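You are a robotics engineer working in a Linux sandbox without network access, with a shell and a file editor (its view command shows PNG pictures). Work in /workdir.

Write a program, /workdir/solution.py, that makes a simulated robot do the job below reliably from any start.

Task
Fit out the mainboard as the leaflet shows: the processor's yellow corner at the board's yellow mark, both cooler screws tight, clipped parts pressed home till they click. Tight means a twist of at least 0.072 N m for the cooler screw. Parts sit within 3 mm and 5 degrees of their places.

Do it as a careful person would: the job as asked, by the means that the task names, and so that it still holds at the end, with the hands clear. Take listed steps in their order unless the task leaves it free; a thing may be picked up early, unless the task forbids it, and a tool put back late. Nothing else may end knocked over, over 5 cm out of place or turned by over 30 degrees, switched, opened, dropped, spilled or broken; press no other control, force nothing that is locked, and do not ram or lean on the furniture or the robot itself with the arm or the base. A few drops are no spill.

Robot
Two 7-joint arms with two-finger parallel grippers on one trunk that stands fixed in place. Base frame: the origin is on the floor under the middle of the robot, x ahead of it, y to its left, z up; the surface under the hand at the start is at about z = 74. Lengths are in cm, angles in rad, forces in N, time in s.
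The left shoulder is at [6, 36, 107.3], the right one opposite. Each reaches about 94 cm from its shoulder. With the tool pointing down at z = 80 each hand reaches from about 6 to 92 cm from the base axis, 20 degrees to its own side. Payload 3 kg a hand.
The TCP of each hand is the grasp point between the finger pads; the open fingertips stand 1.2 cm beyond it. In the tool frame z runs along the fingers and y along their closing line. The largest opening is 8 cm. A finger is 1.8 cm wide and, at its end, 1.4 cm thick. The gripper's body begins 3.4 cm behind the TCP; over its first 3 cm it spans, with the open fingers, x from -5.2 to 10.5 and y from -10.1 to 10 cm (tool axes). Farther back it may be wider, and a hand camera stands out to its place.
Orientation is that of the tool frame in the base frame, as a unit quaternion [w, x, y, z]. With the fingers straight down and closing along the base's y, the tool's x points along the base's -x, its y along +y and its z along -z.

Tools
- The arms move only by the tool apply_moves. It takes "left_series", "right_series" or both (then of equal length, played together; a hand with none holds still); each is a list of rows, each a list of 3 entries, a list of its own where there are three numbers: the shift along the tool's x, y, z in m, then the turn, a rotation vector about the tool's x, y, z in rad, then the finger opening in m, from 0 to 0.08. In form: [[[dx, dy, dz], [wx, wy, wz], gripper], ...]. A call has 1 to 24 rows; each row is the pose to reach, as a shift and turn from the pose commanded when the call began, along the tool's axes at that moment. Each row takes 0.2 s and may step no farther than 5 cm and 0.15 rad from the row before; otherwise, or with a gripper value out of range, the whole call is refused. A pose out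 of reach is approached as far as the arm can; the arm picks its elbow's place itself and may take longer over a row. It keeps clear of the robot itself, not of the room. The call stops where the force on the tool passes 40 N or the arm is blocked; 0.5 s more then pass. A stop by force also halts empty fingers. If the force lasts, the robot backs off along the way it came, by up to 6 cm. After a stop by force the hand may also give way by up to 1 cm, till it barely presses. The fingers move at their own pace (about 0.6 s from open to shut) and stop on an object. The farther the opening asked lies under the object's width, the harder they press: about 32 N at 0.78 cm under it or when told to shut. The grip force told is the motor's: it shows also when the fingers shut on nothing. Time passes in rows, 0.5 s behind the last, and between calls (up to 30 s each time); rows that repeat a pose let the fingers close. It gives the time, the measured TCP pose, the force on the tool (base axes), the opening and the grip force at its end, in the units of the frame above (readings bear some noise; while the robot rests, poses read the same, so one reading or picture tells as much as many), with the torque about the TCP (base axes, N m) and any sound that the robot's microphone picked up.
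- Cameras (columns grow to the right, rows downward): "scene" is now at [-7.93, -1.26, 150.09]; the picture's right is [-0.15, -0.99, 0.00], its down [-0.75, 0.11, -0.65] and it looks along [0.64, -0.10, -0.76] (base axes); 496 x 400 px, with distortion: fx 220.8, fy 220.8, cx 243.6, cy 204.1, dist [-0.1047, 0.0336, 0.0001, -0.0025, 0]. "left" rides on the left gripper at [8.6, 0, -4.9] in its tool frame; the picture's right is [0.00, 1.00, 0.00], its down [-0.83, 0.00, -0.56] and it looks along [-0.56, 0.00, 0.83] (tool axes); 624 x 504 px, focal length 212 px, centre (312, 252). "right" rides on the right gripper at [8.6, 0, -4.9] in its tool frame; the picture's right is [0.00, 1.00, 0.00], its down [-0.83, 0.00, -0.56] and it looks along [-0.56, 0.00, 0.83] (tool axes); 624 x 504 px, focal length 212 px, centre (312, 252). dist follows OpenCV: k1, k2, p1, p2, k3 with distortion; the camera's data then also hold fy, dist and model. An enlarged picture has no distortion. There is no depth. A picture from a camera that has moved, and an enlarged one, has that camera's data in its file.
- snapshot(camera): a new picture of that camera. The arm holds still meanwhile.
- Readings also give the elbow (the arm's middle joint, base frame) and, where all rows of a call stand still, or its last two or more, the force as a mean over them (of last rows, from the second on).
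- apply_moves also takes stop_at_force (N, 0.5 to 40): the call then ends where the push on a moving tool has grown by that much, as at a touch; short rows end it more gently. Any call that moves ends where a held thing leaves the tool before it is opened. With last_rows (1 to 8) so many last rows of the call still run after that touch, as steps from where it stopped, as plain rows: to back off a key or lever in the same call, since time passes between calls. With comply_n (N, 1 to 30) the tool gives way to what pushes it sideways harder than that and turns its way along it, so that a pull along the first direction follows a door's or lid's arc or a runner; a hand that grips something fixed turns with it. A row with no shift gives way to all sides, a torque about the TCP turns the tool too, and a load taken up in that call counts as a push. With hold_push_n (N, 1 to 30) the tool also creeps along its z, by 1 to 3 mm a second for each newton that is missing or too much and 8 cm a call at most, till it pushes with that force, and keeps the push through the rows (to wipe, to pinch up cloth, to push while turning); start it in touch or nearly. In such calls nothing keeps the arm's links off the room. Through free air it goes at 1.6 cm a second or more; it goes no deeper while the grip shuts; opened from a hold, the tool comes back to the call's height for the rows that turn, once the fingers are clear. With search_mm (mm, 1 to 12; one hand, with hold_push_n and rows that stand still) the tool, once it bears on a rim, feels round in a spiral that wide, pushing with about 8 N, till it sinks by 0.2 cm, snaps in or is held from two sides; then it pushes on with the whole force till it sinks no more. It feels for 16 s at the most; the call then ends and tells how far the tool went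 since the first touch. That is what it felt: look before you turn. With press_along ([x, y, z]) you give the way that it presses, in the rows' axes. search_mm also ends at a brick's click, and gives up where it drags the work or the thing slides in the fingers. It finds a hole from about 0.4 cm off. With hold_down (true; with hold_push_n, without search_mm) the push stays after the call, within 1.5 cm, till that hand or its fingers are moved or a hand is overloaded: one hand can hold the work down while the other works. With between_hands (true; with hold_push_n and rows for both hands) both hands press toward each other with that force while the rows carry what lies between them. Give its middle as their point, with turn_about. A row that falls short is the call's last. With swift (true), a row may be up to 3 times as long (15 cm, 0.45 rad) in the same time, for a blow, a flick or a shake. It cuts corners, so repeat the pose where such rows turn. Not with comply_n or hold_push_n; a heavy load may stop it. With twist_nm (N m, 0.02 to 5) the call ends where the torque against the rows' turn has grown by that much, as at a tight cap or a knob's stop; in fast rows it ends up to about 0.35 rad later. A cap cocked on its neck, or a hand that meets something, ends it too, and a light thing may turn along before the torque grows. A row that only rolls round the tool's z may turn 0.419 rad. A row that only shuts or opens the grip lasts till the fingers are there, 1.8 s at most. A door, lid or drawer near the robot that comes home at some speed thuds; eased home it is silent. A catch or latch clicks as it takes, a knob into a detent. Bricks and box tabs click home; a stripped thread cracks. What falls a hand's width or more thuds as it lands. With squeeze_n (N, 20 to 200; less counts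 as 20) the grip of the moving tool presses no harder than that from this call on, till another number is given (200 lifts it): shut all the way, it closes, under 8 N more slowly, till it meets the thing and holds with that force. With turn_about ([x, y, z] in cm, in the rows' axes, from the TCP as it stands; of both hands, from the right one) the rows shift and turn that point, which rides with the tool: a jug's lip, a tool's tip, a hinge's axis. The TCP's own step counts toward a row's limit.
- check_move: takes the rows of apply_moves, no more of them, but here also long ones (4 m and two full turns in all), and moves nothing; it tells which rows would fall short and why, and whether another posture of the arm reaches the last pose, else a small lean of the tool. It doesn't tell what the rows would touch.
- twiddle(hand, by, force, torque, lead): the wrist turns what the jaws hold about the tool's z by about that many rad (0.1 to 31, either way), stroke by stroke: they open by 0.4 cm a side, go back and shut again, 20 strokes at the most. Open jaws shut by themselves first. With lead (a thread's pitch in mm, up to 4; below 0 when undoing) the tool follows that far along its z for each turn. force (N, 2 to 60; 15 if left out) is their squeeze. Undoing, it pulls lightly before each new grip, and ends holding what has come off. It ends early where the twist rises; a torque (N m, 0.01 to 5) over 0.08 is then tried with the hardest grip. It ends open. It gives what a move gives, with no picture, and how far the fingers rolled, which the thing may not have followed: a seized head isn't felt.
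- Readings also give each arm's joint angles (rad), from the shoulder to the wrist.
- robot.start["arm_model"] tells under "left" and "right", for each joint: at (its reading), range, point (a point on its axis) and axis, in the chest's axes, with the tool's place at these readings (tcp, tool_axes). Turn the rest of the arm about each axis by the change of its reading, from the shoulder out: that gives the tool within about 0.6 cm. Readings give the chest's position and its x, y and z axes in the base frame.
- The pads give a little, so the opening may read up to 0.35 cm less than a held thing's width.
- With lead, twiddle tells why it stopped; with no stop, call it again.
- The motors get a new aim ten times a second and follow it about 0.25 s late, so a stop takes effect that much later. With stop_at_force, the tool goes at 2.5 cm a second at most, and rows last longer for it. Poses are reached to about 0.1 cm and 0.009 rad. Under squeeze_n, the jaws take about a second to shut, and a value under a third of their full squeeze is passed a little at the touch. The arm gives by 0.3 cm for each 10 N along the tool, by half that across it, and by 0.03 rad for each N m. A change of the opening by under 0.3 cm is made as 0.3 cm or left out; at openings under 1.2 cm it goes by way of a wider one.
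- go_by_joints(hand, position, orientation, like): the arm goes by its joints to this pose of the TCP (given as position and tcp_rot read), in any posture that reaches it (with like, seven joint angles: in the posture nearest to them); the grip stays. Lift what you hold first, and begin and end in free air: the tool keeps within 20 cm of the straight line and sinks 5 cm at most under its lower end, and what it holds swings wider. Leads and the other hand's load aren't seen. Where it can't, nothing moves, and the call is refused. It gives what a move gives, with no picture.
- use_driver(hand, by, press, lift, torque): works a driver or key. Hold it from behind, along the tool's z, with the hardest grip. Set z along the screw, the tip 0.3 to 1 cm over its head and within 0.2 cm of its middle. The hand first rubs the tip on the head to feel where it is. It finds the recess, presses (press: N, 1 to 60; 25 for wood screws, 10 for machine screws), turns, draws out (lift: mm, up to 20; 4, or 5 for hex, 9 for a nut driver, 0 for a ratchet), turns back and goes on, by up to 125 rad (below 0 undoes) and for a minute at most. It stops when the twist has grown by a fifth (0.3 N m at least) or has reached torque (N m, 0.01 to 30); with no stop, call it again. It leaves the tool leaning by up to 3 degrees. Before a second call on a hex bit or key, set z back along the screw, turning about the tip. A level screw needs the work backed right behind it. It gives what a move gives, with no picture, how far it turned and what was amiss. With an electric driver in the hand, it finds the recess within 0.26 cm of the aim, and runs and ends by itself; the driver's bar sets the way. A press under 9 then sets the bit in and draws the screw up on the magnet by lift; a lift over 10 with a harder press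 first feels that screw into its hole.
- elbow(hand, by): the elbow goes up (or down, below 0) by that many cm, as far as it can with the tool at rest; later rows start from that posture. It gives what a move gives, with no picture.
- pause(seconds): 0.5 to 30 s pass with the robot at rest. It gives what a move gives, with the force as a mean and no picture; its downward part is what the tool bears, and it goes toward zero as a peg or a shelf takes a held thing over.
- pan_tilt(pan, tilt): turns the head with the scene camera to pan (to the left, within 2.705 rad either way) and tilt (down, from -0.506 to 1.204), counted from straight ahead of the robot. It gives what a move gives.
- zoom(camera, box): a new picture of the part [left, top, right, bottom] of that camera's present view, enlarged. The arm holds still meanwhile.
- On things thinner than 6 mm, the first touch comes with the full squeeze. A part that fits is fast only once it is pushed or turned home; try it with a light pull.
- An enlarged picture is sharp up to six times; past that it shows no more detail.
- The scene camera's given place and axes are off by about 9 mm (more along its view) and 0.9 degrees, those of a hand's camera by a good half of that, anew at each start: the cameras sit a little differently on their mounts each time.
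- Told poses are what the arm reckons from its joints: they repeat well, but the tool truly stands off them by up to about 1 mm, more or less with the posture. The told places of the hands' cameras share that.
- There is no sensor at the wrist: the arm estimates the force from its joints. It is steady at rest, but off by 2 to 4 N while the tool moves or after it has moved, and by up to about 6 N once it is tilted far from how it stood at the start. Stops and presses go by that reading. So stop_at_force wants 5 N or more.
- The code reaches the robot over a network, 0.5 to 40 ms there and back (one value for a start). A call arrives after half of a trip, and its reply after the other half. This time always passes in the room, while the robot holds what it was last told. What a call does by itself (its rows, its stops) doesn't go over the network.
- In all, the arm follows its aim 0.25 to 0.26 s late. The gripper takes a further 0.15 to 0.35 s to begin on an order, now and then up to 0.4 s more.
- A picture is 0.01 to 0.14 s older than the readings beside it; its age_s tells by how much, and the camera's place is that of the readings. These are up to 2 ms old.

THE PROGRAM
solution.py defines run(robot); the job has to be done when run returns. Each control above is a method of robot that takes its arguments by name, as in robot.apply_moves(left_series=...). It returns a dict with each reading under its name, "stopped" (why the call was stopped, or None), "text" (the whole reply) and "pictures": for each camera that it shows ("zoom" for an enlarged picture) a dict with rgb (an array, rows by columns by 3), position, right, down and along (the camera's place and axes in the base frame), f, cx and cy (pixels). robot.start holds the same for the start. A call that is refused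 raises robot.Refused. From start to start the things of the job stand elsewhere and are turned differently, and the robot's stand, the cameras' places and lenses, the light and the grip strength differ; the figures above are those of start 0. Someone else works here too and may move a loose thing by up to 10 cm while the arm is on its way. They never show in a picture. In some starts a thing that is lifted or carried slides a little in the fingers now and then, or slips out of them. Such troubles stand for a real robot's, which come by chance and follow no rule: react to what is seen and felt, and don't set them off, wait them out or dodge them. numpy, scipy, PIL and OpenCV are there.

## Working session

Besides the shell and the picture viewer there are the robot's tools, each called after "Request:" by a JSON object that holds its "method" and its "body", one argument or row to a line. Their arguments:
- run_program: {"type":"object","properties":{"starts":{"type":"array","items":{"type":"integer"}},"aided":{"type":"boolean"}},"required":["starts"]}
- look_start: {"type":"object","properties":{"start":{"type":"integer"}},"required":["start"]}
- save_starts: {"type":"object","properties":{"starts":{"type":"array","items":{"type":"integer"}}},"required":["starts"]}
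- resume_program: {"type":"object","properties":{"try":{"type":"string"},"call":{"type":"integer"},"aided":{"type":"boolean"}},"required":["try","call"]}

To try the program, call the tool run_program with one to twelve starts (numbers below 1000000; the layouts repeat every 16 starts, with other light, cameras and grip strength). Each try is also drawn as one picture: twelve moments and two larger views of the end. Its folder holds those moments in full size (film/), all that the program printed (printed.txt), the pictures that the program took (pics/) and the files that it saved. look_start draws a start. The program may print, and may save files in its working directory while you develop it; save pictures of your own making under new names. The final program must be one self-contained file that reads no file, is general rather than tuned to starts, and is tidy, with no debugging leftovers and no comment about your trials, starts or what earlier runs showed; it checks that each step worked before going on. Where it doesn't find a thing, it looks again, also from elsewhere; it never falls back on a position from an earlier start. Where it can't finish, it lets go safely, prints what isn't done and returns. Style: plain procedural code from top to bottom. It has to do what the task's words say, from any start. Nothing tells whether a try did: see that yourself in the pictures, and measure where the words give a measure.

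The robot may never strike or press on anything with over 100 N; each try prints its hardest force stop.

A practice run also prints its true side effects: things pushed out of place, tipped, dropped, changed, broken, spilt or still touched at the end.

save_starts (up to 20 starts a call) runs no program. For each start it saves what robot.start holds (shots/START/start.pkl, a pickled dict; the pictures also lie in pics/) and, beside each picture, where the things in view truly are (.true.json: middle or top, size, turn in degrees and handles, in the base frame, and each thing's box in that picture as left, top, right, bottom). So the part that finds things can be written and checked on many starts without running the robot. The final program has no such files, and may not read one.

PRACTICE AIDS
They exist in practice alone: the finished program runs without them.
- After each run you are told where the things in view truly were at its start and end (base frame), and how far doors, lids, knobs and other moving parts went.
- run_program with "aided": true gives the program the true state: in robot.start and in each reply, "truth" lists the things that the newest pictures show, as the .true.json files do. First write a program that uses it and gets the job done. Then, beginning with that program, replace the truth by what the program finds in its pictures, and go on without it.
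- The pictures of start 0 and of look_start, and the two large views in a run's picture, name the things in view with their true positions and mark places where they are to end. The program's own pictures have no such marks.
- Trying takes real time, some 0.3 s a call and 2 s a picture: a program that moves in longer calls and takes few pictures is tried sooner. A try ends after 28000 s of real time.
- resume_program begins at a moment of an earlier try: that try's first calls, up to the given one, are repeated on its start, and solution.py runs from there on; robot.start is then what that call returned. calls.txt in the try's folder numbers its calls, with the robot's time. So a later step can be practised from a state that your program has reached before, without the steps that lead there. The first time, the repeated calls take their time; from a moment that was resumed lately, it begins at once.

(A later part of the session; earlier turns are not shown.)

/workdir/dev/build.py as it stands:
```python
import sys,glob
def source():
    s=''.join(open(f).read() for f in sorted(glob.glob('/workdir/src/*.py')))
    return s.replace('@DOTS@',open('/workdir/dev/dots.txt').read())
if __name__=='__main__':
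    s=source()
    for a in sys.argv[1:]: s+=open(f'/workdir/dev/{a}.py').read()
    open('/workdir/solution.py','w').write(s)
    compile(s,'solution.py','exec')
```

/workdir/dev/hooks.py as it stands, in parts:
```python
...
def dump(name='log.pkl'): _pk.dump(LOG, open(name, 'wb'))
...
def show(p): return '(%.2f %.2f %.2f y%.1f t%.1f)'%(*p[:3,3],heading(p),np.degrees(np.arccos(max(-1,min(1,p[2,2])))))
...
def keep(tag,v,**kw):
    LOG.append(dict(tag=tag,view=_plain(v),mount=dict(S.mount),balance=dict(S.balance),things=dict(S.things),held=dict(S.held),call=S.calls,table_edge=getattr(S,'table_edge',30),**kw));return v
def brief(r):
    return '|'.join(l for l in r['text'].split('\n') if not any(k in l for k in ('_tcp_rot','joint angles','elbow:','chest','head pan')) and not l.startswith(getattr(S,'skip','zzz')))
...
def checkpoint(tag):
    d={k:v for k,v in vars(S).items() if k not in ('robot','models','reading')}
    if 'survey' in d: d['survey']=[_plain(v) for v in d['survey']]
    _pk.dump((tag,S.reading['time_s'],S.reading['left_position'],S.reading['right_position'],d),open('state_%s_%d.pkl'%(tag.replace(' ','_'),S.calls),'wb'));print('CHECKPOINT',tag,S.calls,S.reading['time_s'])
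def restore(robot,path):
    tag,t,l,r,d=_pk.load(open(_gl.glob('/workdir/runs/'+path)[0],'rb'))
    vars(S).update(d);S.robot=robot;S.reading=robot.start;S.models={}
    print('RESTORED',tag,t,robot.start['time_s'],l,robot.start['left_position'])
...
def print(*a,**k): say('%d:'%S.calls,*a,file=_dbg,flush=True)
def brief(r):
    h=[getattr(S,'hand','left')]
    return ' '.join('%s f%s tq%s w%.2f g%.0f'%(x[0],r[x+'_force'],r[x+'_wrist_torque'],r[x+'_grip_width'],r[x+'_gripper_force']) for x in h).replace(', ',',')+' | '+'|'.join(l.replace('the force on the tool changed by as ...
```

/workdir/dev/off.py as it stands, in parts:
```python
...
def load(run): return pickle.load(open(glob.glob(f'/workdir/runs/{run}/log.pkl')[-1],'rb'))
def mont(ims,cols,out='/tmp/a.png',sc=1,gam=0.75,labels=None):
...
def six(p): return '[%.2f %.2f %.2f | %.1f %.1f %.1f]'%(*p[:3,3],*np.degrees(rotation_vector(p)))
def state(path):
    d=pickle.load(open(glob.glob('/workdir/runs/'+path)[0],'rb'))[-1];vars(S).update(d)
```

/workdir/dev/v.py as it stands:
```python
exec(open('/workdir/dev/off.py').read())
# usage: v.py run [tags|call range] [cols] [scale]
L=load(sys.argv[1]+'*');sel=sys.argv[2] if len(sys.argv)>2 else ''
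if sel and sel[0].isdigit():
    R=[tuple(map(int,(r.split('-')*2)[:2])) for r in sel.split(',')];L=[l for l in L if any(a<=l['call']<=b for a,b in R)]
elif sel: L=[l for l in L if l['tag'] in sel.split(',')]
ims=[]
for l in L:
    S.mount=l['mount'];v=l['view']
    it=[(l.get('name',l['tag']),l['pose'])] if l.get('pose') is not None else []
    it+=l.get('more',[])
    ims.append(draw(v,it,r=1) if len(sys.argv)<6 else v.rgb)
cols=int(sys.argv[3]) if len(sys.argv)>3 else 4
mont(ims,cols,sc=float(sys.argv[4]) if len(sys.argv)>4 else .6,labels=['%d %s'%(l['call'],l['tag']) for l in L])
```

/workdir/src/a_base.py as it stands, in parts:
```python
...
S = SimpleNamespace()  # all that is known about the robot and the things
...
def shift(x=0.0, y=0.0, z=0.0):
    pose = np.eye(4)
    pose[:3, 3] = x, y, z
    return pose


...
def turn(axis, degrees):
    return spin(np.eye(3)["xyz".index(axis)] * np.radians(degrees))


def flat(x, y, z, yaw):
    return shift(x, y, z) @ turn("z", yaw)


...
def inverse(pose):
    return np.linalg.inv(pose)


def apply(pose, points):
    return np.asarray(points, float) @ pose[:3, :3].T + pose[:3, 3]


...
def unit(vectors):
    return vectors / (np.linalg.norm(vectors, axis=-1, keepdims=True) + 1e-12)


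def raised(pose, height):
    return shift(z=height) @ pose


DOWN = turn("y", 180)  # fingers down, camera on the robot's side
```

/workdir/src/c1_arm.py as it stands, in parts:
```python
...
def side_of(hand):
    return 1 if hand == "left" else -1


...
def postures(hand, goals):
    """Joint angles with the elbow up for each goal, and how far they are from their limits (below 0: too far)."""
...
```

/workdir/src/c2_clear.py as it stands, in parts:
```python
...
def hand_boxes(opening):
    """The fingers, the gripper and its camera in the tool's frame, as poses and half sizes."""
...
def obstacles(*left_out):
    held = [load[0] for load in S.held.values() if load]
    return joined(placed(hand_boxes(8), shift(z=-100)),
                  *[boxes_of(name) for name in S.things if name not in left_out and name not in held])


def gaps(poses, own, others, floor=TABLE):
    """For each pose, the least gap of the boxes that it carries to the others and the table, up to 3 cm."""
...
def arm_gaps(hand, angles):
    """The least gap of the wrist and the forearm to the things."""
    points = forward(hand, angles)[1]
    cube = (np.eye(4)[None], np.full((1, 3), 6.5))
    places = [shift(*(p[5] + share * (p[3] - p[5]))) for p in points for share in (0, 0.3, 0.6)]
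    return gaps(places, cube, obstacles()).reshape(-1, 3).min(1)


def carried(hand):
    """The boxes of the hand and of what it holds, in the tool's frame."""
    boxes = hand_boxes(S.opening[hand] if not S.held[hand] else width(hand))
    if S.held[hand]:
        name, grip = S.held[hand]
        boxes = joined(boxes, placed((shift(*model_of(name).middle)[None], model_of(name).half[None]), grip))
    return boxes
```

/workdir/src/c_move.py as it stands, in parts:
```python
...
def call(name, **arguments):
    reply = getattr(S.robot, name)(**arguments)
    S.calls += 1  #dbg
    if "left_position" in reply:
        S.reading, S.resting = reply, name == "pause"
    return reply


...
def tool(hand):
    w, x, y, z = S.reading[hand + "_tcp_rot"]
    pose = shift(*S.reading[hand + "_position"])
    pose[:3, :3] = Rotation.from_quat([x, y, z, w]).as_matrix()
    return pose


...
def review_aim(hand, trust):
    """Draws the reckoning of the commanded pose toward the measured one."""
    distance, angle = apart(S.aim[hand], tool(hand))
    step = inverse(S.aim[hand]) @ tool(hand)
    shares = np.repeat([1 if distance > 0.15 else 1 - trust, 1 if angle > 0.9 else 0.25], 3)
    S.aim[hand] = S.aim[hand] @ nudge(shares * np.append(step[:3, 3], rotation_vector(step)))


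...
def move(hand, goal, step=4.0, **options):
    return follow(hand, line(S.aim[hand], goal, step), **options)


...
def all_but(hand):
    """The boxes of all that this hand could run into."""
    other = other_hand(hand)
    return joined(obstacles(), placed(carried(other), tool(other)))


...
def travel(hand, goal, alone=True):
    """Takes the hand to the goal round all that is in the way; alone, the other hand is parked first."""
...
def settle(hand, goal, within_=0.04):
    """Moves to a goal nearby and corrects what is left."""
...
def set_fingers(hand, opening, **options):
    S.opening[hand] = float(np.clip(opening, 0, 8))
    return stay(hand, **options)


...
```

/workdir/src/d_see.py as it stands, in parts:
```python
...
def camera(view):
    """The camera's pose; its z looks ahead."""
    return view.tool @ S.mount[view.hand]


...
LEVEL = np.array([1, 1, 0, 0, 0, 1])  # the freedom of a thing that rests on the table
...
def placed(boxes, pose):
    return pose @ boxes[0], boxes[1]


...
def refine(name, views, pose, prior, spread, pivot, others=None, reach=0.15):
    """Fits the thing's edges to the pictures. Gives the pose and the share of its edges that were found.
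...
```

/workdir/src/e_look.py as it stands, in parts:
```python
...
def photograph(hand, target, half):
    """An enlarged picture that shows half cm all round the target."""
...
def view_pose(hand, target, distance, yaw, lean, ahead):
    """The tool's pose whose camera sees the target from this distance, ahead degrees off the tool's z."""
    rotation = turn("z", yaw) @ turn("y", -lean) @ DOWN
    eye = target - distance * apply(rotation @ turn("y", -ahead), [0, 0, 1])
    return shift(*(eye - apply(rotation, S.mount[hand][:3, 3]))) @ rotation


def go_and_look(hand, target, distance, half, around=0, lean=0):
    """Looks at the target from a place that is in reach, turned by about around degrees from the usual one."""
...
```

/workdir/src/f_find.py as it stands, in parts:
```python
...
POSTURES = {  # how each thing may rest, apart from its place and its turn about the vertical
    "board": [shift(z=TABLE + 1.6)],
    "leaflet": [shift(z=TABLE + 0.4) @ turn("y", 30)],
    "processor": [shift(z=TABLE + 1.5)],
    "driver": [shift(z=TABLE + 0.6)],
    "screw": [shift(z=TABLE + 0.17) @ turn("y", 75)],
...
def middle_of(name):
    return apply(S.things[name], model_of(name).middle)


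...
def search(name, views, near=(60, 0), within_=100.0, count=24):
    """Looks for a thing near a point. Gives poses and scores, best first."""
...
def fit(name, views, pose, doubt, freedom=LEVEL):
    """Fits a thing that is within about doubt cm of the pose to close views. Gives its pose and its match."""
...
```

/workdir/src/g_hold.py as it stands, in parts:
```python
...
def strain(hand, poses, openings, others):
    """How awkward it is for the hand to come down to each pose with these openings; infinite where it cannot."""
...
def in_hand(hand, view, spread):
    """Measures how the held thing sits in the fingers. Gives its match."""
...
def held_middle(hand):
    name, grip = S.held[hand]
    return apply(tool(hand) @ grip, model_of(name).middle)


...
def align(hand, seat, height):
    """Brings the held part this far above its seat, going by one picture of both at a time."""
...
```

Request:
{"method": "resume_program", "body": {
  "try": "021_start5",
  "call": 395
}}

```text
start 5: the program ran to its end; ended at 556 s after 23 calls; force stops 0; side effects: mb drivers power is still touched; picture: runs/022_start5/film.png
truly, at the start (base frame, cm): bare mainboard middle [55.7, -10.1, 76.1], turned 4.0 degrees; processor middle [44.9, 7.0, 75.7], turned -81.0 degrees; socket frame middle [45.0, 21.2, 74.4], turned -138.0 degrees; processor cooler middle [73.7, 11.1, 75.8], turned -107.0 degrees; tall regulator heat sink middle [54.3, 20.3, 75.1], turned -86.0 degrees; low regulator heat sink middle [76.9, -4.8, 74.7], turned 18.0 degrees; chipset heat sink middle [56.4, 39.6, 74.6], turned -96.0 degrees; drive heat sink middle [72.6, 33.7, 74.5], turned 76.0 degrees; cooler screw middle [53.9, 6.5, 75.5], turned -71.0 degrees; cooler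 screw middle [56.3, 16.2, 74.4], turned 82.0 degrees; cooler fan middle [56.7, 30.2, 74.7], turned -37.0 degrees; memory stick middle [47.8, -34.6, 76.3], turned 165.0 degrees; memory stick middle [52.1, -35.7, 76.3], turned 165.0 degrees; video card middle [61.1, -42.9, 77.0], turned 76.0 degrees; network card middle [57.7, -37.7, 77.6], turned -105.0 degrees; cross screwdriver middle [80.4, -42.6, 84.1], turned -85.0 degrees
truly, at the end (base frame, cm): bare mainboard middle [55.7, -10.1, 76.1], turned 4.0 degrees; socket frame middle [54.0, -6.2, 76.0], turned -176.0 degrees; processor cooler middle [54.1, -6.2, 78.1], turned -176.0 degrees; tall regulator heat sink middle [46.8, -6.3, 76.9], turned -176.0 degrees; low regulator heat sink middle [53.7, -1.4, 76.5], turned 4.0 degrees; chipset heat sink middle [64.1, -16.3, 76.4], turned 4.0 degrees; drive heat sink middle [52.2, -11.7, 76.3], turned 4.0 degrees; cooler screw middle [53.9, 6.5, 75.5], turned -71.0 degrees; cooler screw middle [56.3, 16.2, 74.4], turned 82.0 degrees; cooler fan middle [56.7, 30.2, 74.7], turned -37.0 degrees; memory stick middle [47.8, -34.6, 76.3], turned 165.0 degrees; memory stick middle [52.1, -35.7, 76.3], turned 165.0 degrees; video card middle [61.1, -42.9, 77.0], turned 76.0 degrees; network card middle [57.7, -37.7, 77.6], turned -105.0 degrees; electric cross screwdriver middle [57.4, 7.7, 96.1], turned -60.0 degrees; way bar (green end pushed in: it drives in; red: o middle [57.0, 7.4, 91.1], slid to 0.5 (shut -0.5, open 0.5)
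truly, parts that move: way bar (green end pushed in: it drives in; red: o slides from -5 (shut) to 5 (open) mm: 5 at the start, 5 to 5 on the way, 5 at the end; electric cross screwdriver shaft turns from 0 (shut) to 360 (open) degrees: -0 at the start, -0 to -0 on the way, -0 at the end
```

```bash
cd /workdir && cat runs/022_start5/debug.txt | cut -c1-260; python3 dev/v.py 022 "" 4 .75
```

```text
395: RESTORED looked 525.7 525.7 [48.06, 51.93, 106.11] [48.04, 51.91, 106.11]
395: driver (81.19 -51.00 74.60 y-85.2 t0.0) (81.22 -50.87 74.63 y-85.0 t0.5) 0.48300117233294254
397: unwind right [-0.92  0.59  0.6   1.65  0.36  0.84 -1.51] [-0.44  0.51  0.    1.62  0.73  0.96 -1.71] [-0.8   0.55  0.44  1.64  0.47  0.87 -1.57] [-0.01 -0.03 -0.02 | -0.1 0.1 -0.0]
410: shut r f[-0.3,0.5,1.1] tq[-0.19,-0.24,0.0] w4.21 g37 | 
411: lift r f[1.2,-1.5,-2.7] tq[0.0,0.12,-0.05] w4.21 g37 | 
414: screw (57.40 7.64 74.80 y-160.4 t0.0)
417: r f[-0.3,0.0,-3.8] tq[-0.24,-0.19,0.02] w4.21 g37 | 
418: the left hand has no clear way
418: the left hand has no clear way
418: CHECKPOINT held 418 556.3
```

View /tmp/a.png

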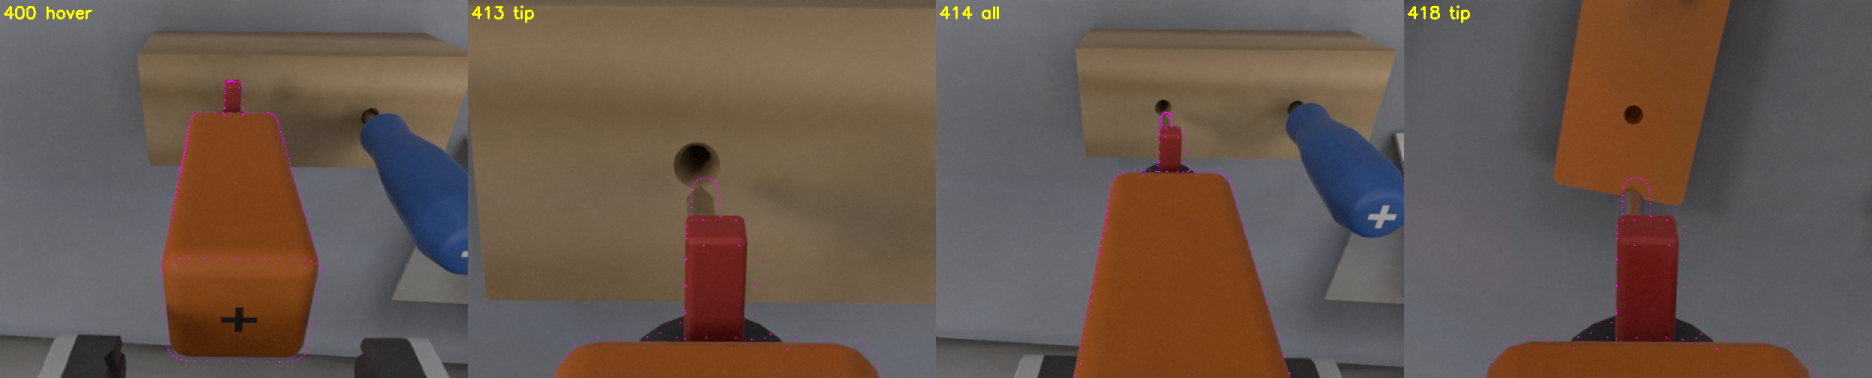

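```bash
cd /workdir && cat >> dev/hooks.py <<'E'
def side(hand,t,dist=24,leans=(55,40,25),yaws=(-60,-90,-30,-120,0,-150)):
    sg=side_of(hand)
    P=np.array([view_pose(hand,t,d,y*sg,l,a) for l in leans for d in (dist,dist*1.3) for a in (10,25,40) for y in yaws])
    an,room=postures(hand,P);ok=(room>.1)&(gaps(P,carried(hand),all_but(hand))>3)&(arm_gaps(hand,an)>1)
    for p in P[ok][:6]:
        try: travel(hand,p,alone=False);return True
        except Trouble as e: print(e)
E
cat > dev/e7.py <<'E'
def run(robot):
    try:
        restore(robot,'022_start5/state_held*');S.hand=h='right'
        screw=S.things['block']@shift(1.8,0,.8);print('screw',show(screw))
        d=lambda: tool(h)@S.held[h][1]
        def go(p,**k):
            g=S.aim[h].copy();g[:3,3]+=np.array(p)-(S.aim[h]@S.held[h][1])[:3,3];return move(h,g,**k)
        go(screw[:3,3]+[0,0,2.4])
        side('left',screw[:3,3]+[0,0,2])
        def look(t,half=2.5):
            keep('side',photograph('left',t,half),pose=d(),name='driver',more=[('screw',screw),('block',S.things['block'])])
            keep('tip',photograph(h,d()[:3,3],2),pose=d(),name='driver',more=[('screw',screw),('block',S.things['block'])])
        look(screw[:3,3]+[0,0,2]);print(show(d()))
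        keep('side',photograph('left',d()[:3,3]+[0,0,9],10),pose=d(),name='driver')
        checkpoint('over')
        r=call('use_driver',hand=h,by=10,press=5,lift=15);print('pickup',show(d()),r['text']);review_aim(h,0)
        look(screw[:3,3]+[0,0,2])
        checkpoint('up')
    finally: dump()
E
python3 dev/build.py hooks e7
```

```text
(no output)
```

Request:
{"method": "resume_program", "body": {
  "try": "022_start5",
  "call": 418
}}

```text
start 5: the program ran to its end; ended at 623 s after 9 calls; force stops 0; side effects: mb drivers power is still touched; picture: runs/023_start5/film.png
truly, at the start (base frame, cm): bare mainboard middle [55.7, -10.1, 76.1], turned 4.0 degrees; processor middle [44.9, 7.0, 75.7], turned -81.0 degrees; socket frame middle [45.0, 21.2, 74.4], turned -138.0 degrees; processor cooler middle [73.7, 11.1, 75.8], turned -107.0 degrees; tall regulator heat sink middle [54.3, 20.3, 75.1], turned -86.0 degrees; low regulator heat sink middle [76.9, -4.8, 74.7], turned 18.0 degrees; chipset heat sink middle [56.4, 39.6, 74.6], turned -96.0 degrees; drive heat sink middle [72.6, 33.7, 74.5], turned 76.0 degrees; cooler screw middle [53.9, 6.5, 75.5], turned -71.0 degrees; cooler screw middle [56.3, 16.2, 74.4], turned 82.0 degrees; cooler fan middle [56.7, 30.2, 74.7], turned -37.0 degrees; memory stick middle [47.8, -34.6, 76.3], turned 165.0 degrees; memory stick middle [52.1, -35.7, 76.3], turned 165.0 degrees; video card middle [61.1, -42.9, 77.0], turned 76.0 degrees; network card middle [57.7, -37.7, 77.6], turned -105.0 degrees; cross screwdriver middle [80.4, -42.6, 84.1], turned -85.0 degrees
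truly, at the end (base frame, cm): bare mainboard middle [55.7, -10.1, 76.1], turned 4.0 degrees; socket frame middle [54.0, -6.2, 76.0], turned -176.0 degrees; processor cooler middle [54.1, -6.2, 78.1], turned -176.0 degrees; tall regulator heat sink middle [46.8, -6.3, 76.9], turned -176.0 degrees; low regulator heat sink middle [53.7, -1.4, 76.5], turned 4.0 degrees; chipset heat sink middle [64.1, -16.3, 76.4], turned 4.0 degrees; drive heat sink middle [52.2, -11.7, 76.3], turned 4.0 degrees; cooler screw middle [54.0, 6.2, 75.5], turned 152.0 degrees; cooler screw middle [56.3, 16.2, 74.4], turned 82.0 degrees; cooler fan middle [56.7, 30.2, 74.7], turned -37.0 degrees; memory stick middle [47.8, -34.6, 76.3], turned 165.0 degrees; memory stick middle [52.1, -35.7, 76.3], turned 165.0 degrees; video card middle [61.1, -42.9, 77.0], turned 76.0 degrees; network card middle [57.7, -37.7, 77.6], turned -105.0 degrees; electric cross screwdriver middle [54.1, 5.8, 94.8], turned -60.0 degrees; way bar (green end pushed in: it drives in; red: o middle [53.7, 5.5, 89.7], slid to 0.5 (shut -0.5, open 0.5)
truly, parts that move: way bar (green end pushed in: it drives in; red: o slides from -5 (shut) to 5 (open) mm: 5 at the start, 5 to 5 on the way, 5 at the end
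```

```bash
cd /workdir && cat runs/023_start5/debug.txt | cut -c1-460; python3 dev/v.py 023 "" 3 1
```

```text
418: RESTORED held 556.3 556.3 [48.05, 51.92, 106.11] [48.05, 51.92, 106.11]
418: screw (54.01 6.43 74.80 y-160.4 t0.0)
422: (54.03 6.38 77.14 y-60.2 t0.3)
423: CHECKPOINT over 423 561.6
424: pickup (54.12 5.93 79.48 y-60.2 t0.5) time_s: 622.4
left_position: [48.04, 51.93, 106.11]
left_tcp_rot: [0.002, 0.002, 1.0, 0.002]
left_force: [0.8, 1.7, -1.1]
left_mean force: [0.66, 1.72, -1.18]
left_wrist_torque: [-0.24, 0.03, 0.05]
left_grip_width: 6.16
left_gripper_force: 0.0
left_joint angles: [-0.059, -0.295, -0.288, 2.407, -0.099, 1.018, -0.286]
left_elbow: [4.2, 38.2, 139.81]
right_position: [54.24, 5.79, 98.7]
right_tcp_rot: [-0.002, -0.258, 0.966, 0.004]
right_force: [-1.0, -0.5, -3.7]
right_mean force: [-1.05, -0.56, -3.75]
right_wrist_torque: [-0.27, -0.05, 0.03]
right_grip_width: 4.21
right_gripper_force: 36.1
right_joint angles: [0.368, 0.375, 0.38, 1.813, -0.154, 0.984, 0.288]
right_elbow: [22.29, -26.39, 133.9]
chest position: [0.0, 0.01, 107.31]
chest axes: [[1.0, 0.0, -0.0001], [0.0, 1.0, 0.0], [0.0001, 0.0, 1.0]]
head pan, tilt: [-0.033, 0.855]
turned: 0.0
stopped: nothing hangs on the bit
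427: CHECKPOINT up 427 623.4
```

View /tmp/a.png

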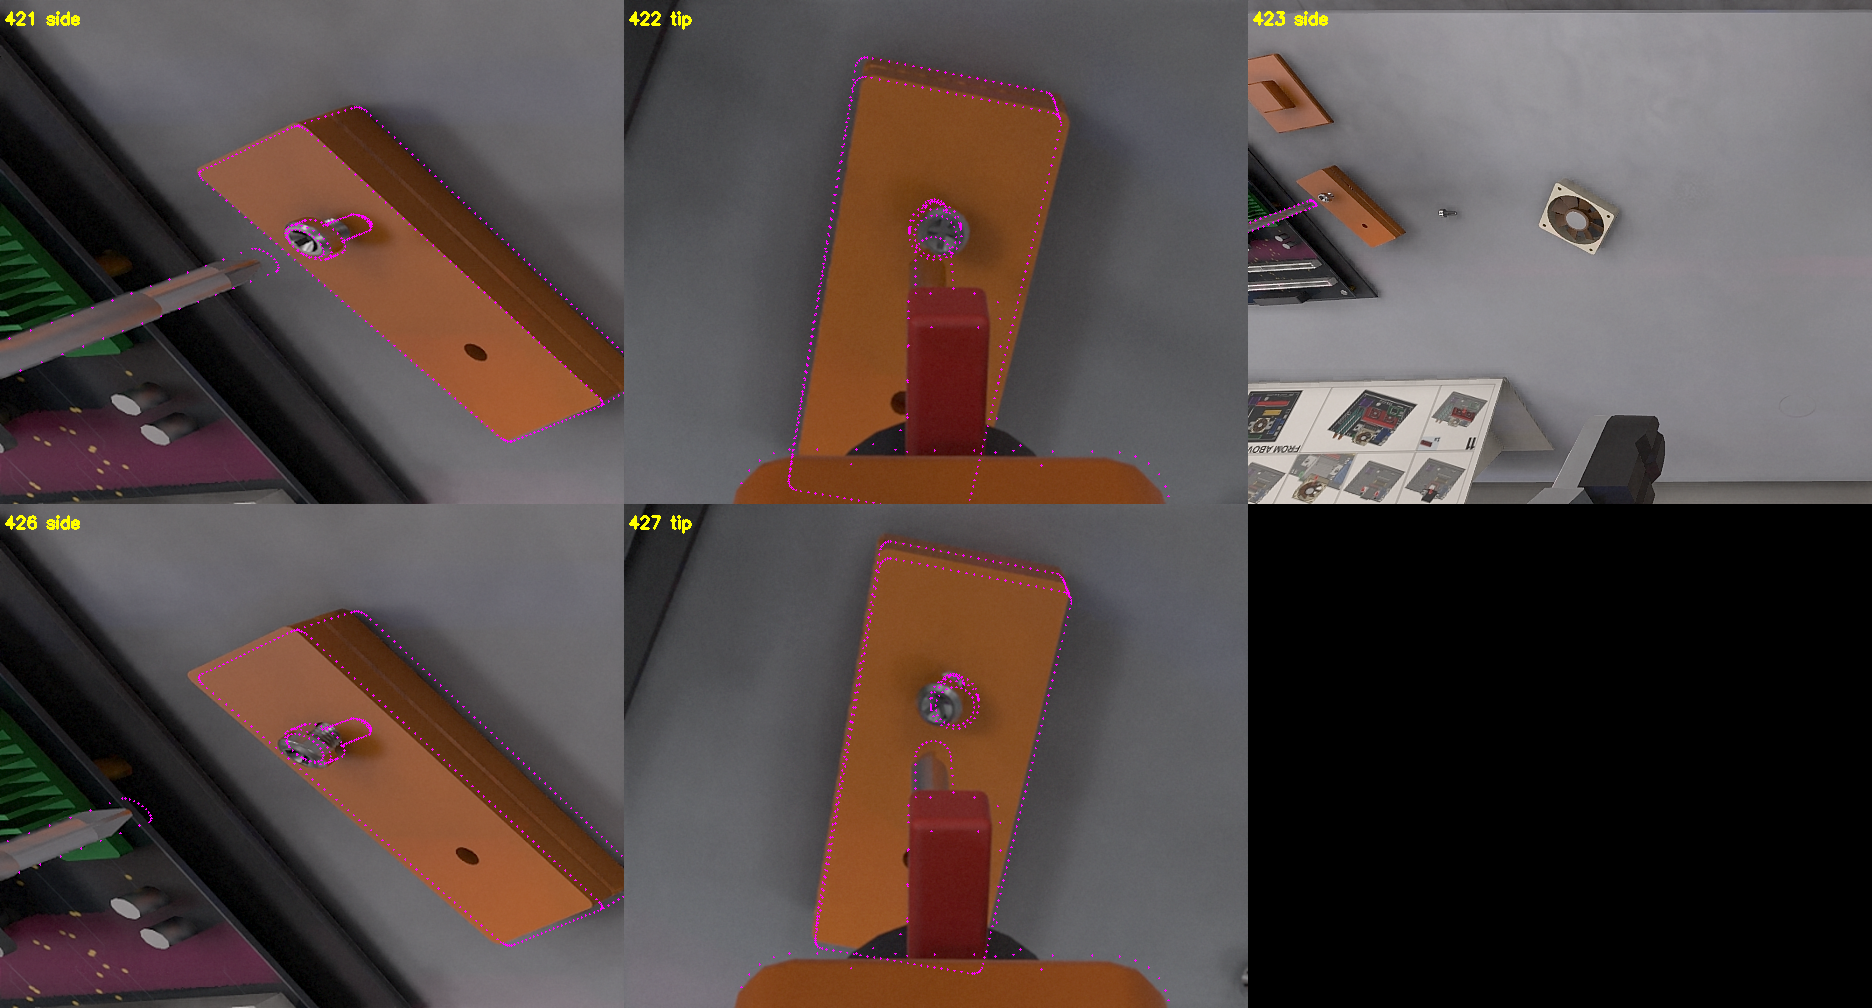

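```bash
cd /workdir && cat >> dev/off.py <<'E'
def ray(v,uv):
    c=camera(v);return c[:3,3],unit(c[:3,:3]@np.append((np.array(uv)-v.centre)/v.f,1))
def tri(*obs):
    A=0;b=0
    for v,uv in obs:
        o,d=ray(v,uv);M=np.eye(3)-np.outer(d,d);A=A+M;b=b+M@o
    p=np.linalg.solve(A,b);return p,[np.linalg.norm(np.cross(p-ray(v,uv)[0],ray(v,uv)[1])).round(3) for v,uv in obs]
E
python3 - <<'E'
exec(open('/workdir/dev/off.py').read())
state('023_start5/state_over*');L=load('023_start5')
V=[l['view'] for l in L]
p,e=tri((V[3],(128,310)),(V[4],(305,249)));print(p,e,'in driver',apply(inverse(L[4]['pose']),p),'in tool',apply(inverse(V[4].tool),p))
p,e=tri((V[0],(303,242)),(V[1],(321,233)));print('head',p,e)
b=S.things['block'];q,m=refine('block',V[:2],b,b,np.array([.3,.3,.03,.002,.002,.05]),b,None,.2);print(show(b),show(q),m,apply(q,[1.8,0,2.2]))
print(six(S.held['right'][1]@DOWN))
ims=[cv2.resize(v.rgb[y-60:y+60,x-80:x+80],None,fx=4,fy=4,interpolation=cv2.INTER_CUBIC) for v,(x,y) in zip([V[0],V[1],V[3],V[4]],[(270,250),(315,250),(110,320),(310,240)])]
mont(ims,2)
E
```

```text
[54.113  5.822 79.528] [np.float64(0.055), np.float64(0.055)] in driver [ 0.092 -0.059  0.052] in tool [ 0.059 -0.077 19.172]
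head [53.886  6.53  76.289] [np.float64(0.033), np.float64(0.033)]
(55.70 7.03 74.00 y-160.4 t0.0) (55.61 7.12 74.06 y-160.7 t0.0) 0.8482328482328483 [53.911  6.522 76.258]
[-0.00 0.01 19.22 | -0.1 -0.2 90.1]
```

View /tmp/a.png

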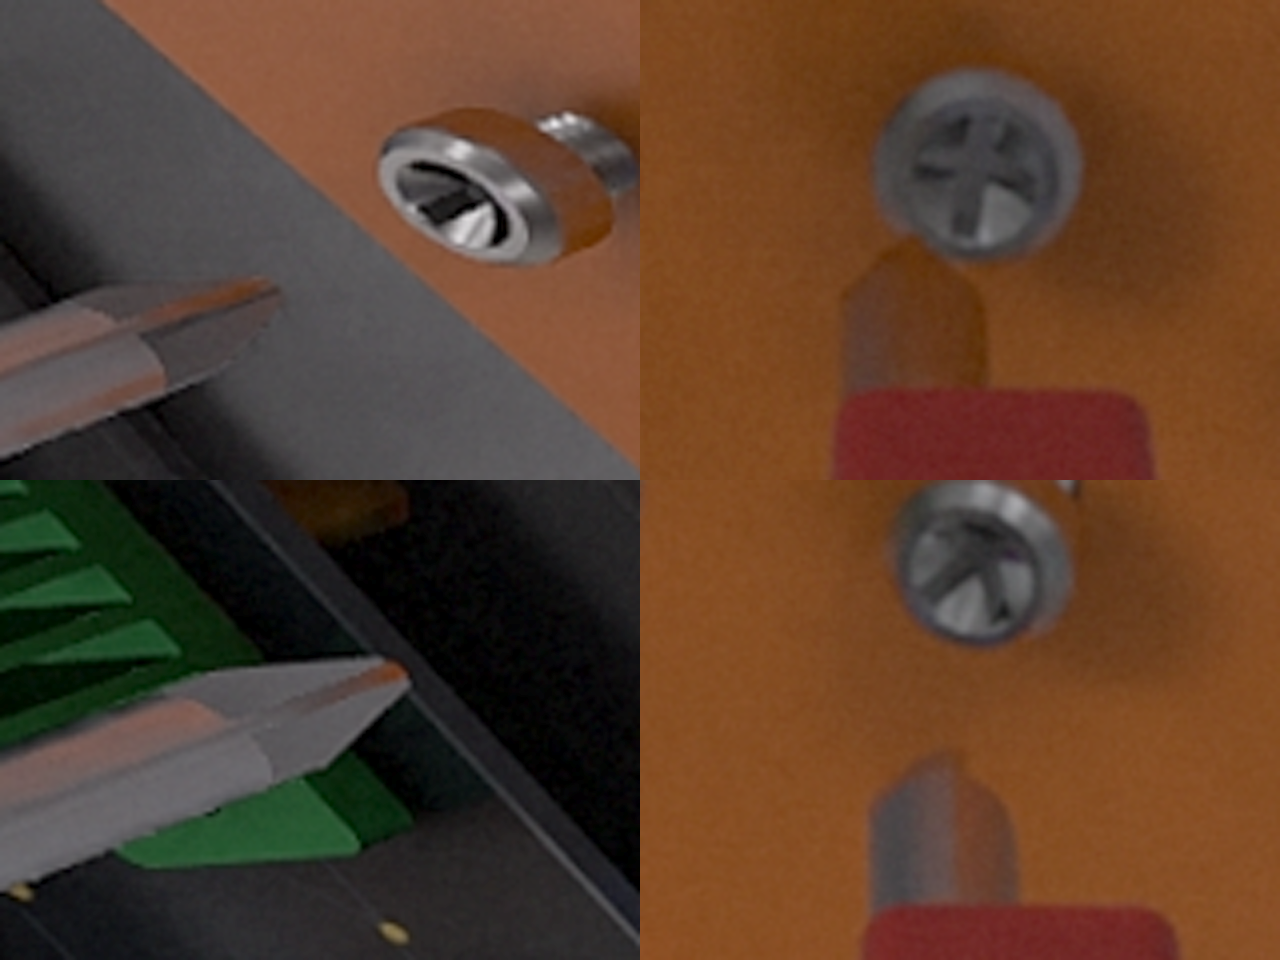

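```bash
cd /workdir && cat > dev/e7.py <<'E'
def run(robot):
    try:
        restore(robot,'023_start5/state_over*');S.hand=h='right'
        S.held[h]='driver',S.held[h][1]@shift(.092,-.059,.052)
        head=np.array([53.89,6.53,76.26])
        d=lambda: tool(h)@S.held[h][1]
        def goal(p):
            g=S.aim[h].copy();g[:3,3]+=np.array(p)-(S.aim[h]@S.held[h][1])[:3,3];return g
        def look(t,half=2):
            keep('side',photograph('left',t,half))
            keep('tip',photograph(h,d()[:3,3],2))
        settle(h,goal(head+[0,0,.5]));look(head);print(show(d()));t=S.reading['time_s']
        r=call('use_driver',hand=h,by=10,press=5,lift=15);print('pickup',show(d()),brief(r),r['time_s']-t);review_aim(h,0)
        look(d()[:3,3])
        checkpoint('up')
        hole=apply(S.things['board'],[3.3,4,1.32])
        move(h,goal(d()[:3,3]+[0,0,5]));move(h,goal(hole+[0,0,6]));move(h,goal(hole+[0,0,1.9]))
        side('left',hole);settle(h,goal(hole+[0,0,1.7]));look(hole+[0,0,.7]);print(show(d()),hole);checkpoint('hole');t=S.reading['time_s']
        r=call('use_driver',hand=h,by=100,press=12,lift=12);print('drive',show(d()),brief(r),r['time_s']-t);review_aim(h,0)
        look(hole+[0,0,.7])
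        checkpoint('driven')
    finally: dump()
E
python3 dev/build.py hooks e7
```

```text
(no output)
```

Request:
{"method": "resume_program", "body": {
  "try": "023_start5",
  "call": 423
}}

```text
start 5: the program ran to its end; ended at 706 s after 25 calls; force stops 0; side effects: mb drivers power is still touched; picture: runs/024_start5/film.png
truly, at the start (base frame, cm): bare mainboard middle [55.7, -10.1, 76.1], turned 4.0 degrees; processor middle [44.9, 7.0, 75.7], turned -81.0 degrees; socket frame middle [45.0, 21.2, 74.4], turned -138.0 degrees; processor cooler middle [73.7, 11.1, 75.8], turned -107.0 degrees; tall regulator heat sink middle [54.3, 20.3, 75.1], turned -86.0 degrees; low regulator heat sink middle [76.9, -4.8, 74.7], turned 18.0 degrees; chipset heat sink middle [56.4, 39.6, 74.6], turned -96.0 degrees; drive heat sink middle [72.6, 33.7, 74.5], turned 76.0 degrees; cooler screw middle [53.9, 6.5, 75.5], turned -71.0 degrees; cooler screw middle [56.3, 16.2, 74.4], turned 82.0 degrees; cooler fan middle [56.7, 30.2, 74.7], turned -37.0 degrees; memory stick middle [47.8, -34.6, 76.3], turned 165.0 degrees; memory stick middle [52.1, -35.7, 76.3], turned 165.0 degrees; video card middle [61.1, -42.9, 77.0], turned 76.0 degrees; network card middle [57.7, -37.7, 77.6], turned -105.0 degrees; cross screwdriver middle [80.4, -42.6, 84.1], turned -85.0 degrees
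truly, at the end (base frame, cm): bare mainboard middle [55.7, -10.1, 76.1], turned 4.0 degrees; socket frame middle [54.0, -6.2, 76.0], turned -176.0 degrees; processor cooler middle [54.0, -6.2, 78.2], turned -177.0 degrees; tall regulator heat sink middle [46.8, -6.3, 76.9], turned -176.0 degrees; low regulator heat sink middle [53.7, -1.4, 76.5], turned 4.0 degrees; chipset heat sink middle [64.1, -16.3, 76.4], turned 4.0 degrees; drive heat sink middle [52.2, -11.7, 76.3], turned 4.0 degrees; cooler screw middle [53.8, 6.5, 75.5], turned 23.0 degrees; cooler screw middle [56.3, 16.2, 74.4], turned 82.0 degrees; cooler fan middle [56.7, 30.2, 74.7], turned -37.0 degrees; memory stick middle [47.8, -34.6, 76.3], turned 165.0 degrees; memory stick middle [52.1, -35.7, 76.3], turned 165.0 degrees; video card middle [61.1, -42.9, 77.0], turned 76.0 degrees; network card middle [57.7, -37.7, 77.6], turned -105.0 degrees; electric cross screwdriver middle [58.6, -6.1, 91.7], turned -126.0 degrees; way bar (green end pushed in: it drives in; red: o middle [58.2, -5.7, 86.6], slid to 0.5 (shut -0.5, open 0.5)
truly, parts that move: way bar (green end pushed in: it drives in; red: o slides from -5 (shut) to 5 (open) mm: 5 at the start, 5 to 5 on the way, 5 at the end
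```

```bash
cd /workdir && cat runs/024_start5/debug.txt | cut -c1-460; python3 dev/v.py 024 "" 4 .7
```

```text
423: RESTORED over 561.6 561.6 [48.04, 51.92, 106.11] [48.07, 51.94, 106.12]
433: (53.89 6.59 76.71 y-60.1 t0.3)
434: pickup (53.85 6.45 79.55 y-126.1 t0.3) r f[-2.7,-1.1,-4.7] tq[-0.07,-0.37,-0.07] w4.21 g37 | turned: 0.0|stopped: nothing hangs on the bit 97.89999999999998
437: CHECKPOINT up 437 667.4
444: (58.76 -5.86 78.66 y-126.1 t0.3) [58.741 -5.861 76.935]
444: CHECKPOINT hole 444 676.1
445: drive (58.71 -5.93 76.43 y-125.8 t1.0) r f[-2.0,0.5,-6.5] tq[-0.23,-0.24,0.02] w4.17 g37 | turned: 0.0|stopped: it turns freely and follows no thread 28.5
448: CHECKPOINT driven 448 705.6
```

View /tmp/a.png

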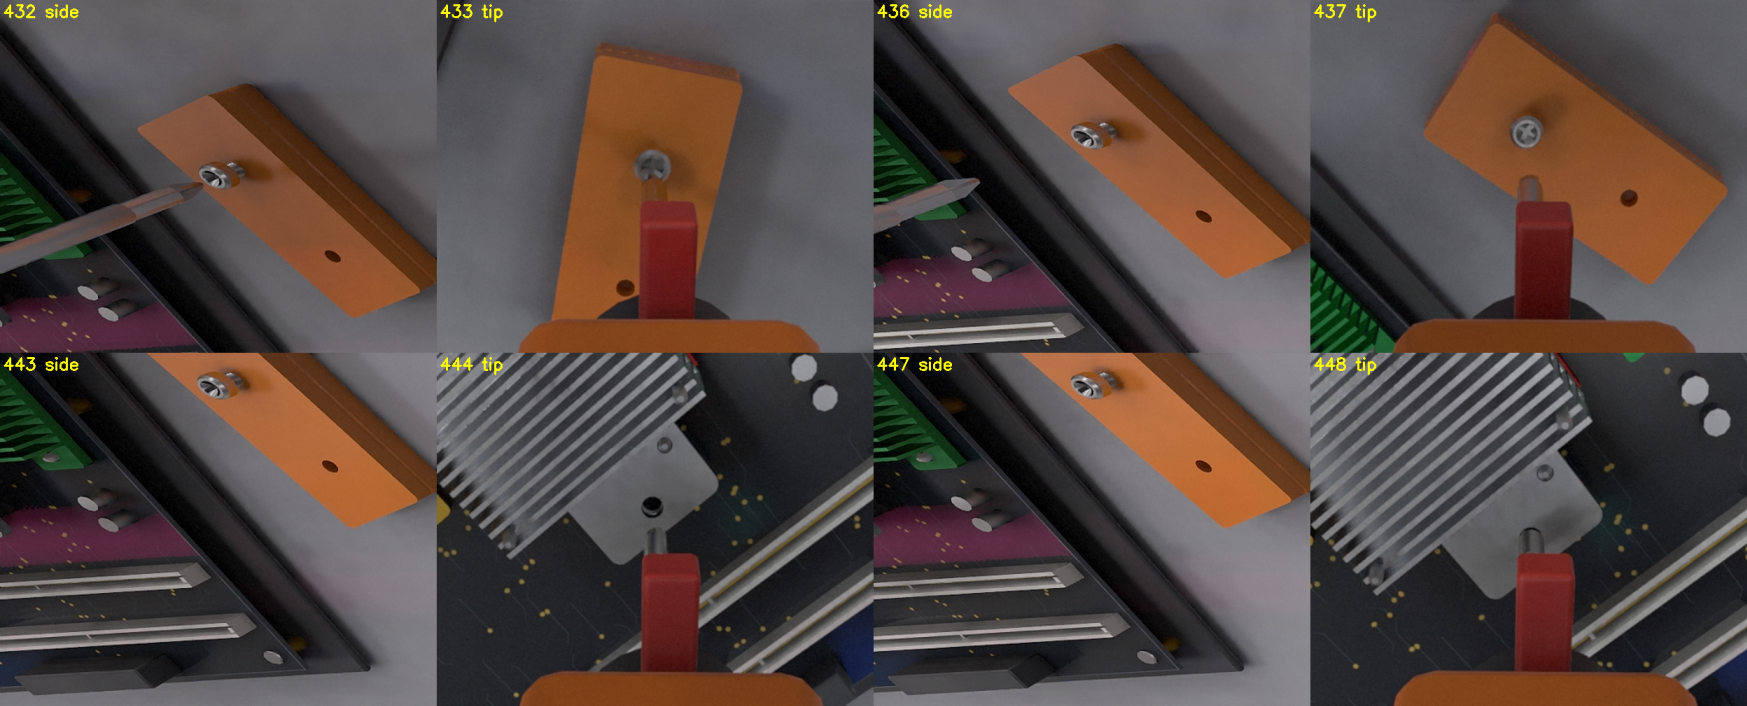

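```bash
cd /workdir
cat > dev/e8.py <<'E'
def sgrasp(lam,x0,z0): return shift(z=1.17)@DOWN@turn('y',-lam)@shift(-x0,0,-z0)
def best(h,poses,opening,others):
    c=strain(h,np.array(poses),np.full(len(poses),opening),others);print('strain',c.round(1));return int(c.argmin())
def screw(h,name,starts,g,hole):
    S.hand=h
    k=best(h,[s@g for s in starts],1.6,obstacles(name));S.things[name]=p=starts[k]
    set_fingers(h,1.7);travel(h,raised(p@g,1.5))
    v=photograph(h,middle_of(name),1.2);q,m=fit(name,[v],p,.1,LEVEL*[1,1,1,1,1,p[2,2]<.9]);keep(name,v,pose=q);print('hover',six(inverse(p)@q),m)
    settle(h,raised(q@g,1.1));r=move(h,q@g,.3,stop_at_force=7);print('down',six(inverse(q@g)@tool(h)),brief(r));settle(h,q@g)
    keep(name,photograph(h,middle_of(name),1.5),pose=q)
    r=set_fingers(h,0);print('shut',brief(r));S.held[h]=name,inverse(tool(h))@q
    move(h,raised(tool(h),3),1)
    in_hand(h,photograph(h,held_middle(h),1.2),[.05,.05,.05,.02,.05,.02]);checkpoint(name+' held')
    goals=[hole@turn('z',a) for a in range(0,360,15)]
    k=best(h,[S.things['board']@raised(s,-.3)@g for s in goals],1.3,obstacles(name));seat=goals[k]
    board=align(h,seat,.25);rel=lambda: six(inverse(board @ seat) @ tool(h) @ S.held[h][1])
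    def look(): keep('hole',photograph(h,held_middle(h) if S.held[h] else apply(board,seat[:3,3]),1.5),pose=tool(h)@S.held[h][1] if S.held[h] else board@seat,name=name)
    look();checkpoint(name+' over')
    r=move(h,raised(board@seat@inverse(S.held[h][1]),-.7),.1,stop_at_force=5);print('lower',rel(),brief(r));look()
    r=set_fingers(h,1.5);print('open',rel(),brief(r));S.held[h]=None;look();S.things[name]=raised(board@seat,-.4)
    move(h,raised(tool(h),2),1);look();checkpoint(name+' in')
def run(robot):
    try:
        restore(robot,'020_start5/state_cooler*');h='left'
        v=go_and_look(h,middle_of('block'),14,5);S.things['block'],m=fit('block',[v],S.things['block'],.2);keep('block',v,pose=S.things['block']);print(show(S.things['block']),m)
        screw(h,'screw 1',[S.things['block']@flat(1.8,0,.8,a) for a in range(0,360,30)],sgrasp(0,0,.9),shift(3.3,4,1.32))
        t=np.array([56.3,16.2,74.4]);v=go_and_look(h,t,11,2.5);P,sc=search('screw',[v],t,2);print(sc[:4],show(P[0]))
        p,m=fit('screw',[v],P[0],.08);keep('screw',v,pose=p);print(show(p),m);S.things['screw 2']=p;checkpoint('found')
        screw(h,'screw 2',[p,p@turn('z',180)],sgrasp(31,-.58,.98),shift(-6.1,4,1.32))
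    finally: dump()
E
python3 - <<'E'
exec(open('/workdir/dev/off.py').read())
def sgrasp(lam,x0,z0): return shift(z=1.17)@DOWN@turn('y',-lam)@shift(-x0,0,-z0)
g=sgrasp(31,-.58,.98);print(inverse(g)[:3,3])
p=POSTURES['screw'][0]
for s in (p,p@turn('z',180)): print((s@g).round(2), gaps([s@g],hand_boxes(1.6),placed(hand_boxes(8),shift(z=-100))))
E
python3 dev/build.py hooks e8
```

```text
[0.023 0.    1.983]
[[-0.72  0.   -0.69  1.39]
 [ 0.    1.    0.    0.  ]
 [ 0.69  0.   -0.72 75.58]
 [ 0.    0.    0.    1.  ]] [0.092]
[[-0.28 -0.   -0.96  1.91]
 [-0.   -1.    0.   -0.  ]
 [-0.96  0.    0.28 73.65]
 [ 0.    0.    0.    1.  ]] [-13.025]
```

Request:
{"method": "resume_program", "body": {
  "try": "020_start5",
  "call": 372
}}

```text
start 5: the program crashed; ended at 523 s after 28 calls; force stops 0; side effects: mb screw0 is still touched; picture: runs/025_start5/film.png
truly, at the start (base frame, cm): bare mainboard middle [55.7, -10.1, 76.1], turned 4.0 degrees; processor middle [44.9, 7.0, 75.7], turned -81.0 degrees; socket frame middle [45.0, 21.2, 74.4], turned -138.0 degrees; processor cooler middle [73.7, 11.1, 75.8], turned -107.0 degrees; tall regulator heat sink middle [54.3, 20.3, 75.1], turned -86.0 degrees; low regulator heat sink middle [76.9, -4.8, 74.7], turned 18.0 degrees; chipset heat sink middle [56.4, 39.6, 74.6], turned -96.0 degrees; drive heat sink middle [72.6, 33.7, 74.5], turned 76.0 degrees; cooler screw middle [53.9, 6.5, 75.5], turned -71.0 degrees; cooler screw middle [56.3, 16.2, 74.4], turned 82.0 degrees; cooler fan middle [56.7, 30.2, 74.7], turned -37.0 degrees; memory stick middle [47.8, -34.6, 76.3], turned 165.0 degrees; memory stick middle [52.1, -35.7, 76.3], turned 165.0 degrees; video card middle [61.1, -42.9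, 77.0], turned 76.0 degrees; network card middle [57.7, -37.7, 77.6], turned -105.0 degrees; cross screwdriver middle [80.4, -42.6, 84.1], turned -85.0 degrees
truly, at the end (base frame, cm): bare mainboard middle [55.7, -10.1, 76.1], turned 4.0 degrees; socket frame middle [54.0, -6.2, 76.0], turned -176.0 degrees; processor cooler middle [54.1, -6.2, 78.1], turned -176.0 degrees; tall regulator heat sink middle [46.8, -6.3, 76.9], turned -176.0 degrees; low regulator heat sink middle [53.7, -1.4, 76.5], turned 4.0 degrees; chipset heat sink middle [64.1, -16.3, 76.4], turned 4.0 degrees; drive heat sink middle [52.2, -11.7, 76.3], turned 4.0 degrees; cooler screw middle [53.8, 6.5, 78.5], turned -71.0 degrees; cooler fan middle [56.7, 30.2, 74.7], turned -37.0 degrees; memory stick middle [47.8, -34.6, 76.3], turned 165.0 degrees; memory stick middle [52.1, -35.7, 76.3], turned 165.0 degrees; video card middle [61.1, -42.9, 77.0], turned 76.0 degrees; network card middle [57.7, -37.7, 77.6], turned -105.0 degrees; screw block middle [55.6, 7.1, 74.7], turned 19.0 degrees; processor rest middle [44.9, 7.0, 74.7], turned -81.0 degrees; card holder middle [57.6, -38.2, 75.4], turned -105.0 degrees
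Traceback (most recent call last):
  File "solution.py", line 1416, in run
    screw(h,'screw 1',[S.things['block']@flat(1.8,0,.8,a) for a in range(0,360,30)],sgrasp(0,0,.9),shift(3.3,4,1.32))
    ~~~~~^^^^^^^^^^^^^^^^^^^^^^^^^^^^^^^^^^^^^^^^^^^^^^^^^^^^^^^^^^^^^^^^^^^^^^^^^^^^^^^^^^^^^^^^^^^^^^^^^^^^^^^^^^^^
  File "solution.py", line 1406, in screw
    board=align(h,seat,.25);rel=lambda: six(inverse(board @ seat) @ tool(h) @ S.held[h][1])
  File "solution.py", line 1339, in align
    travel(hand, raised(S.things["board"] @ seat @ inverse(S.held[hand][1]), height + 0.6))
    ~~~~~~^^^^^^^^^^^^^^^^^^^^^^^^^^^^^^^^^^^^^^^^^^^^^^^^^^^^^^^^^^^^^^^^^^^^^^^^^^^^^^^^^
  File "solution.py", line 605, in travel
    raise Trouble(f"the {hand} hand has no clear way")
<run_path>.Trouble: the left hand has no clear way
```

```bash
cd /workdir && cat runs/025_start5/debug.txt | cut -c1-300; cat runs/025_start5/printed.txt | tail; python3 dev/v.py 025 "" 6 .5
```

```text
372: RESTORED cooler 487.4 487.6 [54.1, -6.14, 81.44] [54.15, -6.09, 81.38]
373: unwind left [ 0.23  0.72  0.52  1.84 -0.52  0.72 -2.04] [ 0.72  0.64  0.    1.86  0.    0.64 -2.36] [ 0.64  0.64  0.09  1.86 -0.08  0.65 -2.31] [0.04 0.02 0.06 | -0.2 0.0 0.0]
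377: (55.67 7.12 74.03 y-160.6 t0.0) 0.9794238683127572
377: strain [0.7 0.7 0.7 0.7 0.7 0.7 0.7 0.7 1.3 inf 0.7 0.7]
382: hover [0.01 -0.03 0.01 | 0.0 -0.0 0.0] 0.9230769230769231
387: down [-0.06 -0.06 0.04 | 0.2 -0.0 -0.2] l f[1.9,1.5,-1.4] tq[-0.04,0.09,0.19] w1.68 g0 | 
397: shut l f[0.5,1.0,-0.7] tq[0.04,-0.15,0.21] w0.78 g37 | 
400: in hand screw 1 [0.02 -0.04 0.00 | -0.4 0.1 -0.0] 0.96
400: CHECKPOINT screw 1 held 400 523.2
400: strain [inf inf inf inf inf inf inf inf inf inf inf 1.2 inf inf inf inf inf inf inf inf inf inf inf 1.2]
    screw(h,'screw 1',[S.things['block']@flat(1.8,0,.8,a) for a in range(0,360,30)],sgrasp(0,0,.9),shift(3.3,4,1.32))
    ~~~~~^^^^^^^^^^^^^^^^^^^^^^^^^^^^^^^^^^^^^^^^^^^^^^^^^^^^^^^^^^^^^^^^^^^^^^^^^^^^^^^^^^^^^^^^^^^^^^^^^^^^^^^^^^^^
  File "solution.py", line 1406, in screw
    board=align(h,seat,.25);rel=lambda: six(inverse(board @ seat) @ tool(h) @ S.held[h][1])
  File "solution.py", line 1339, in align
    travel(hand, raised(S.things["board"] @ seat @ inverse(S.held[hand][1]), height + 0.6))
    ~~~~~~^^^^^^^^^^^^^^^^^^^^^^^^^^^^^^^^^^^^^^^^^^^^^^^^^^^^^^^^^^^^^^^^^^^^^^^^^^^^^^^^^
  File "solution.py", line 605, in travel
    raise Trouble(f"the {hand} hand has no clear way")
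<run_path>.Trouble: the left hand has no clear way
```

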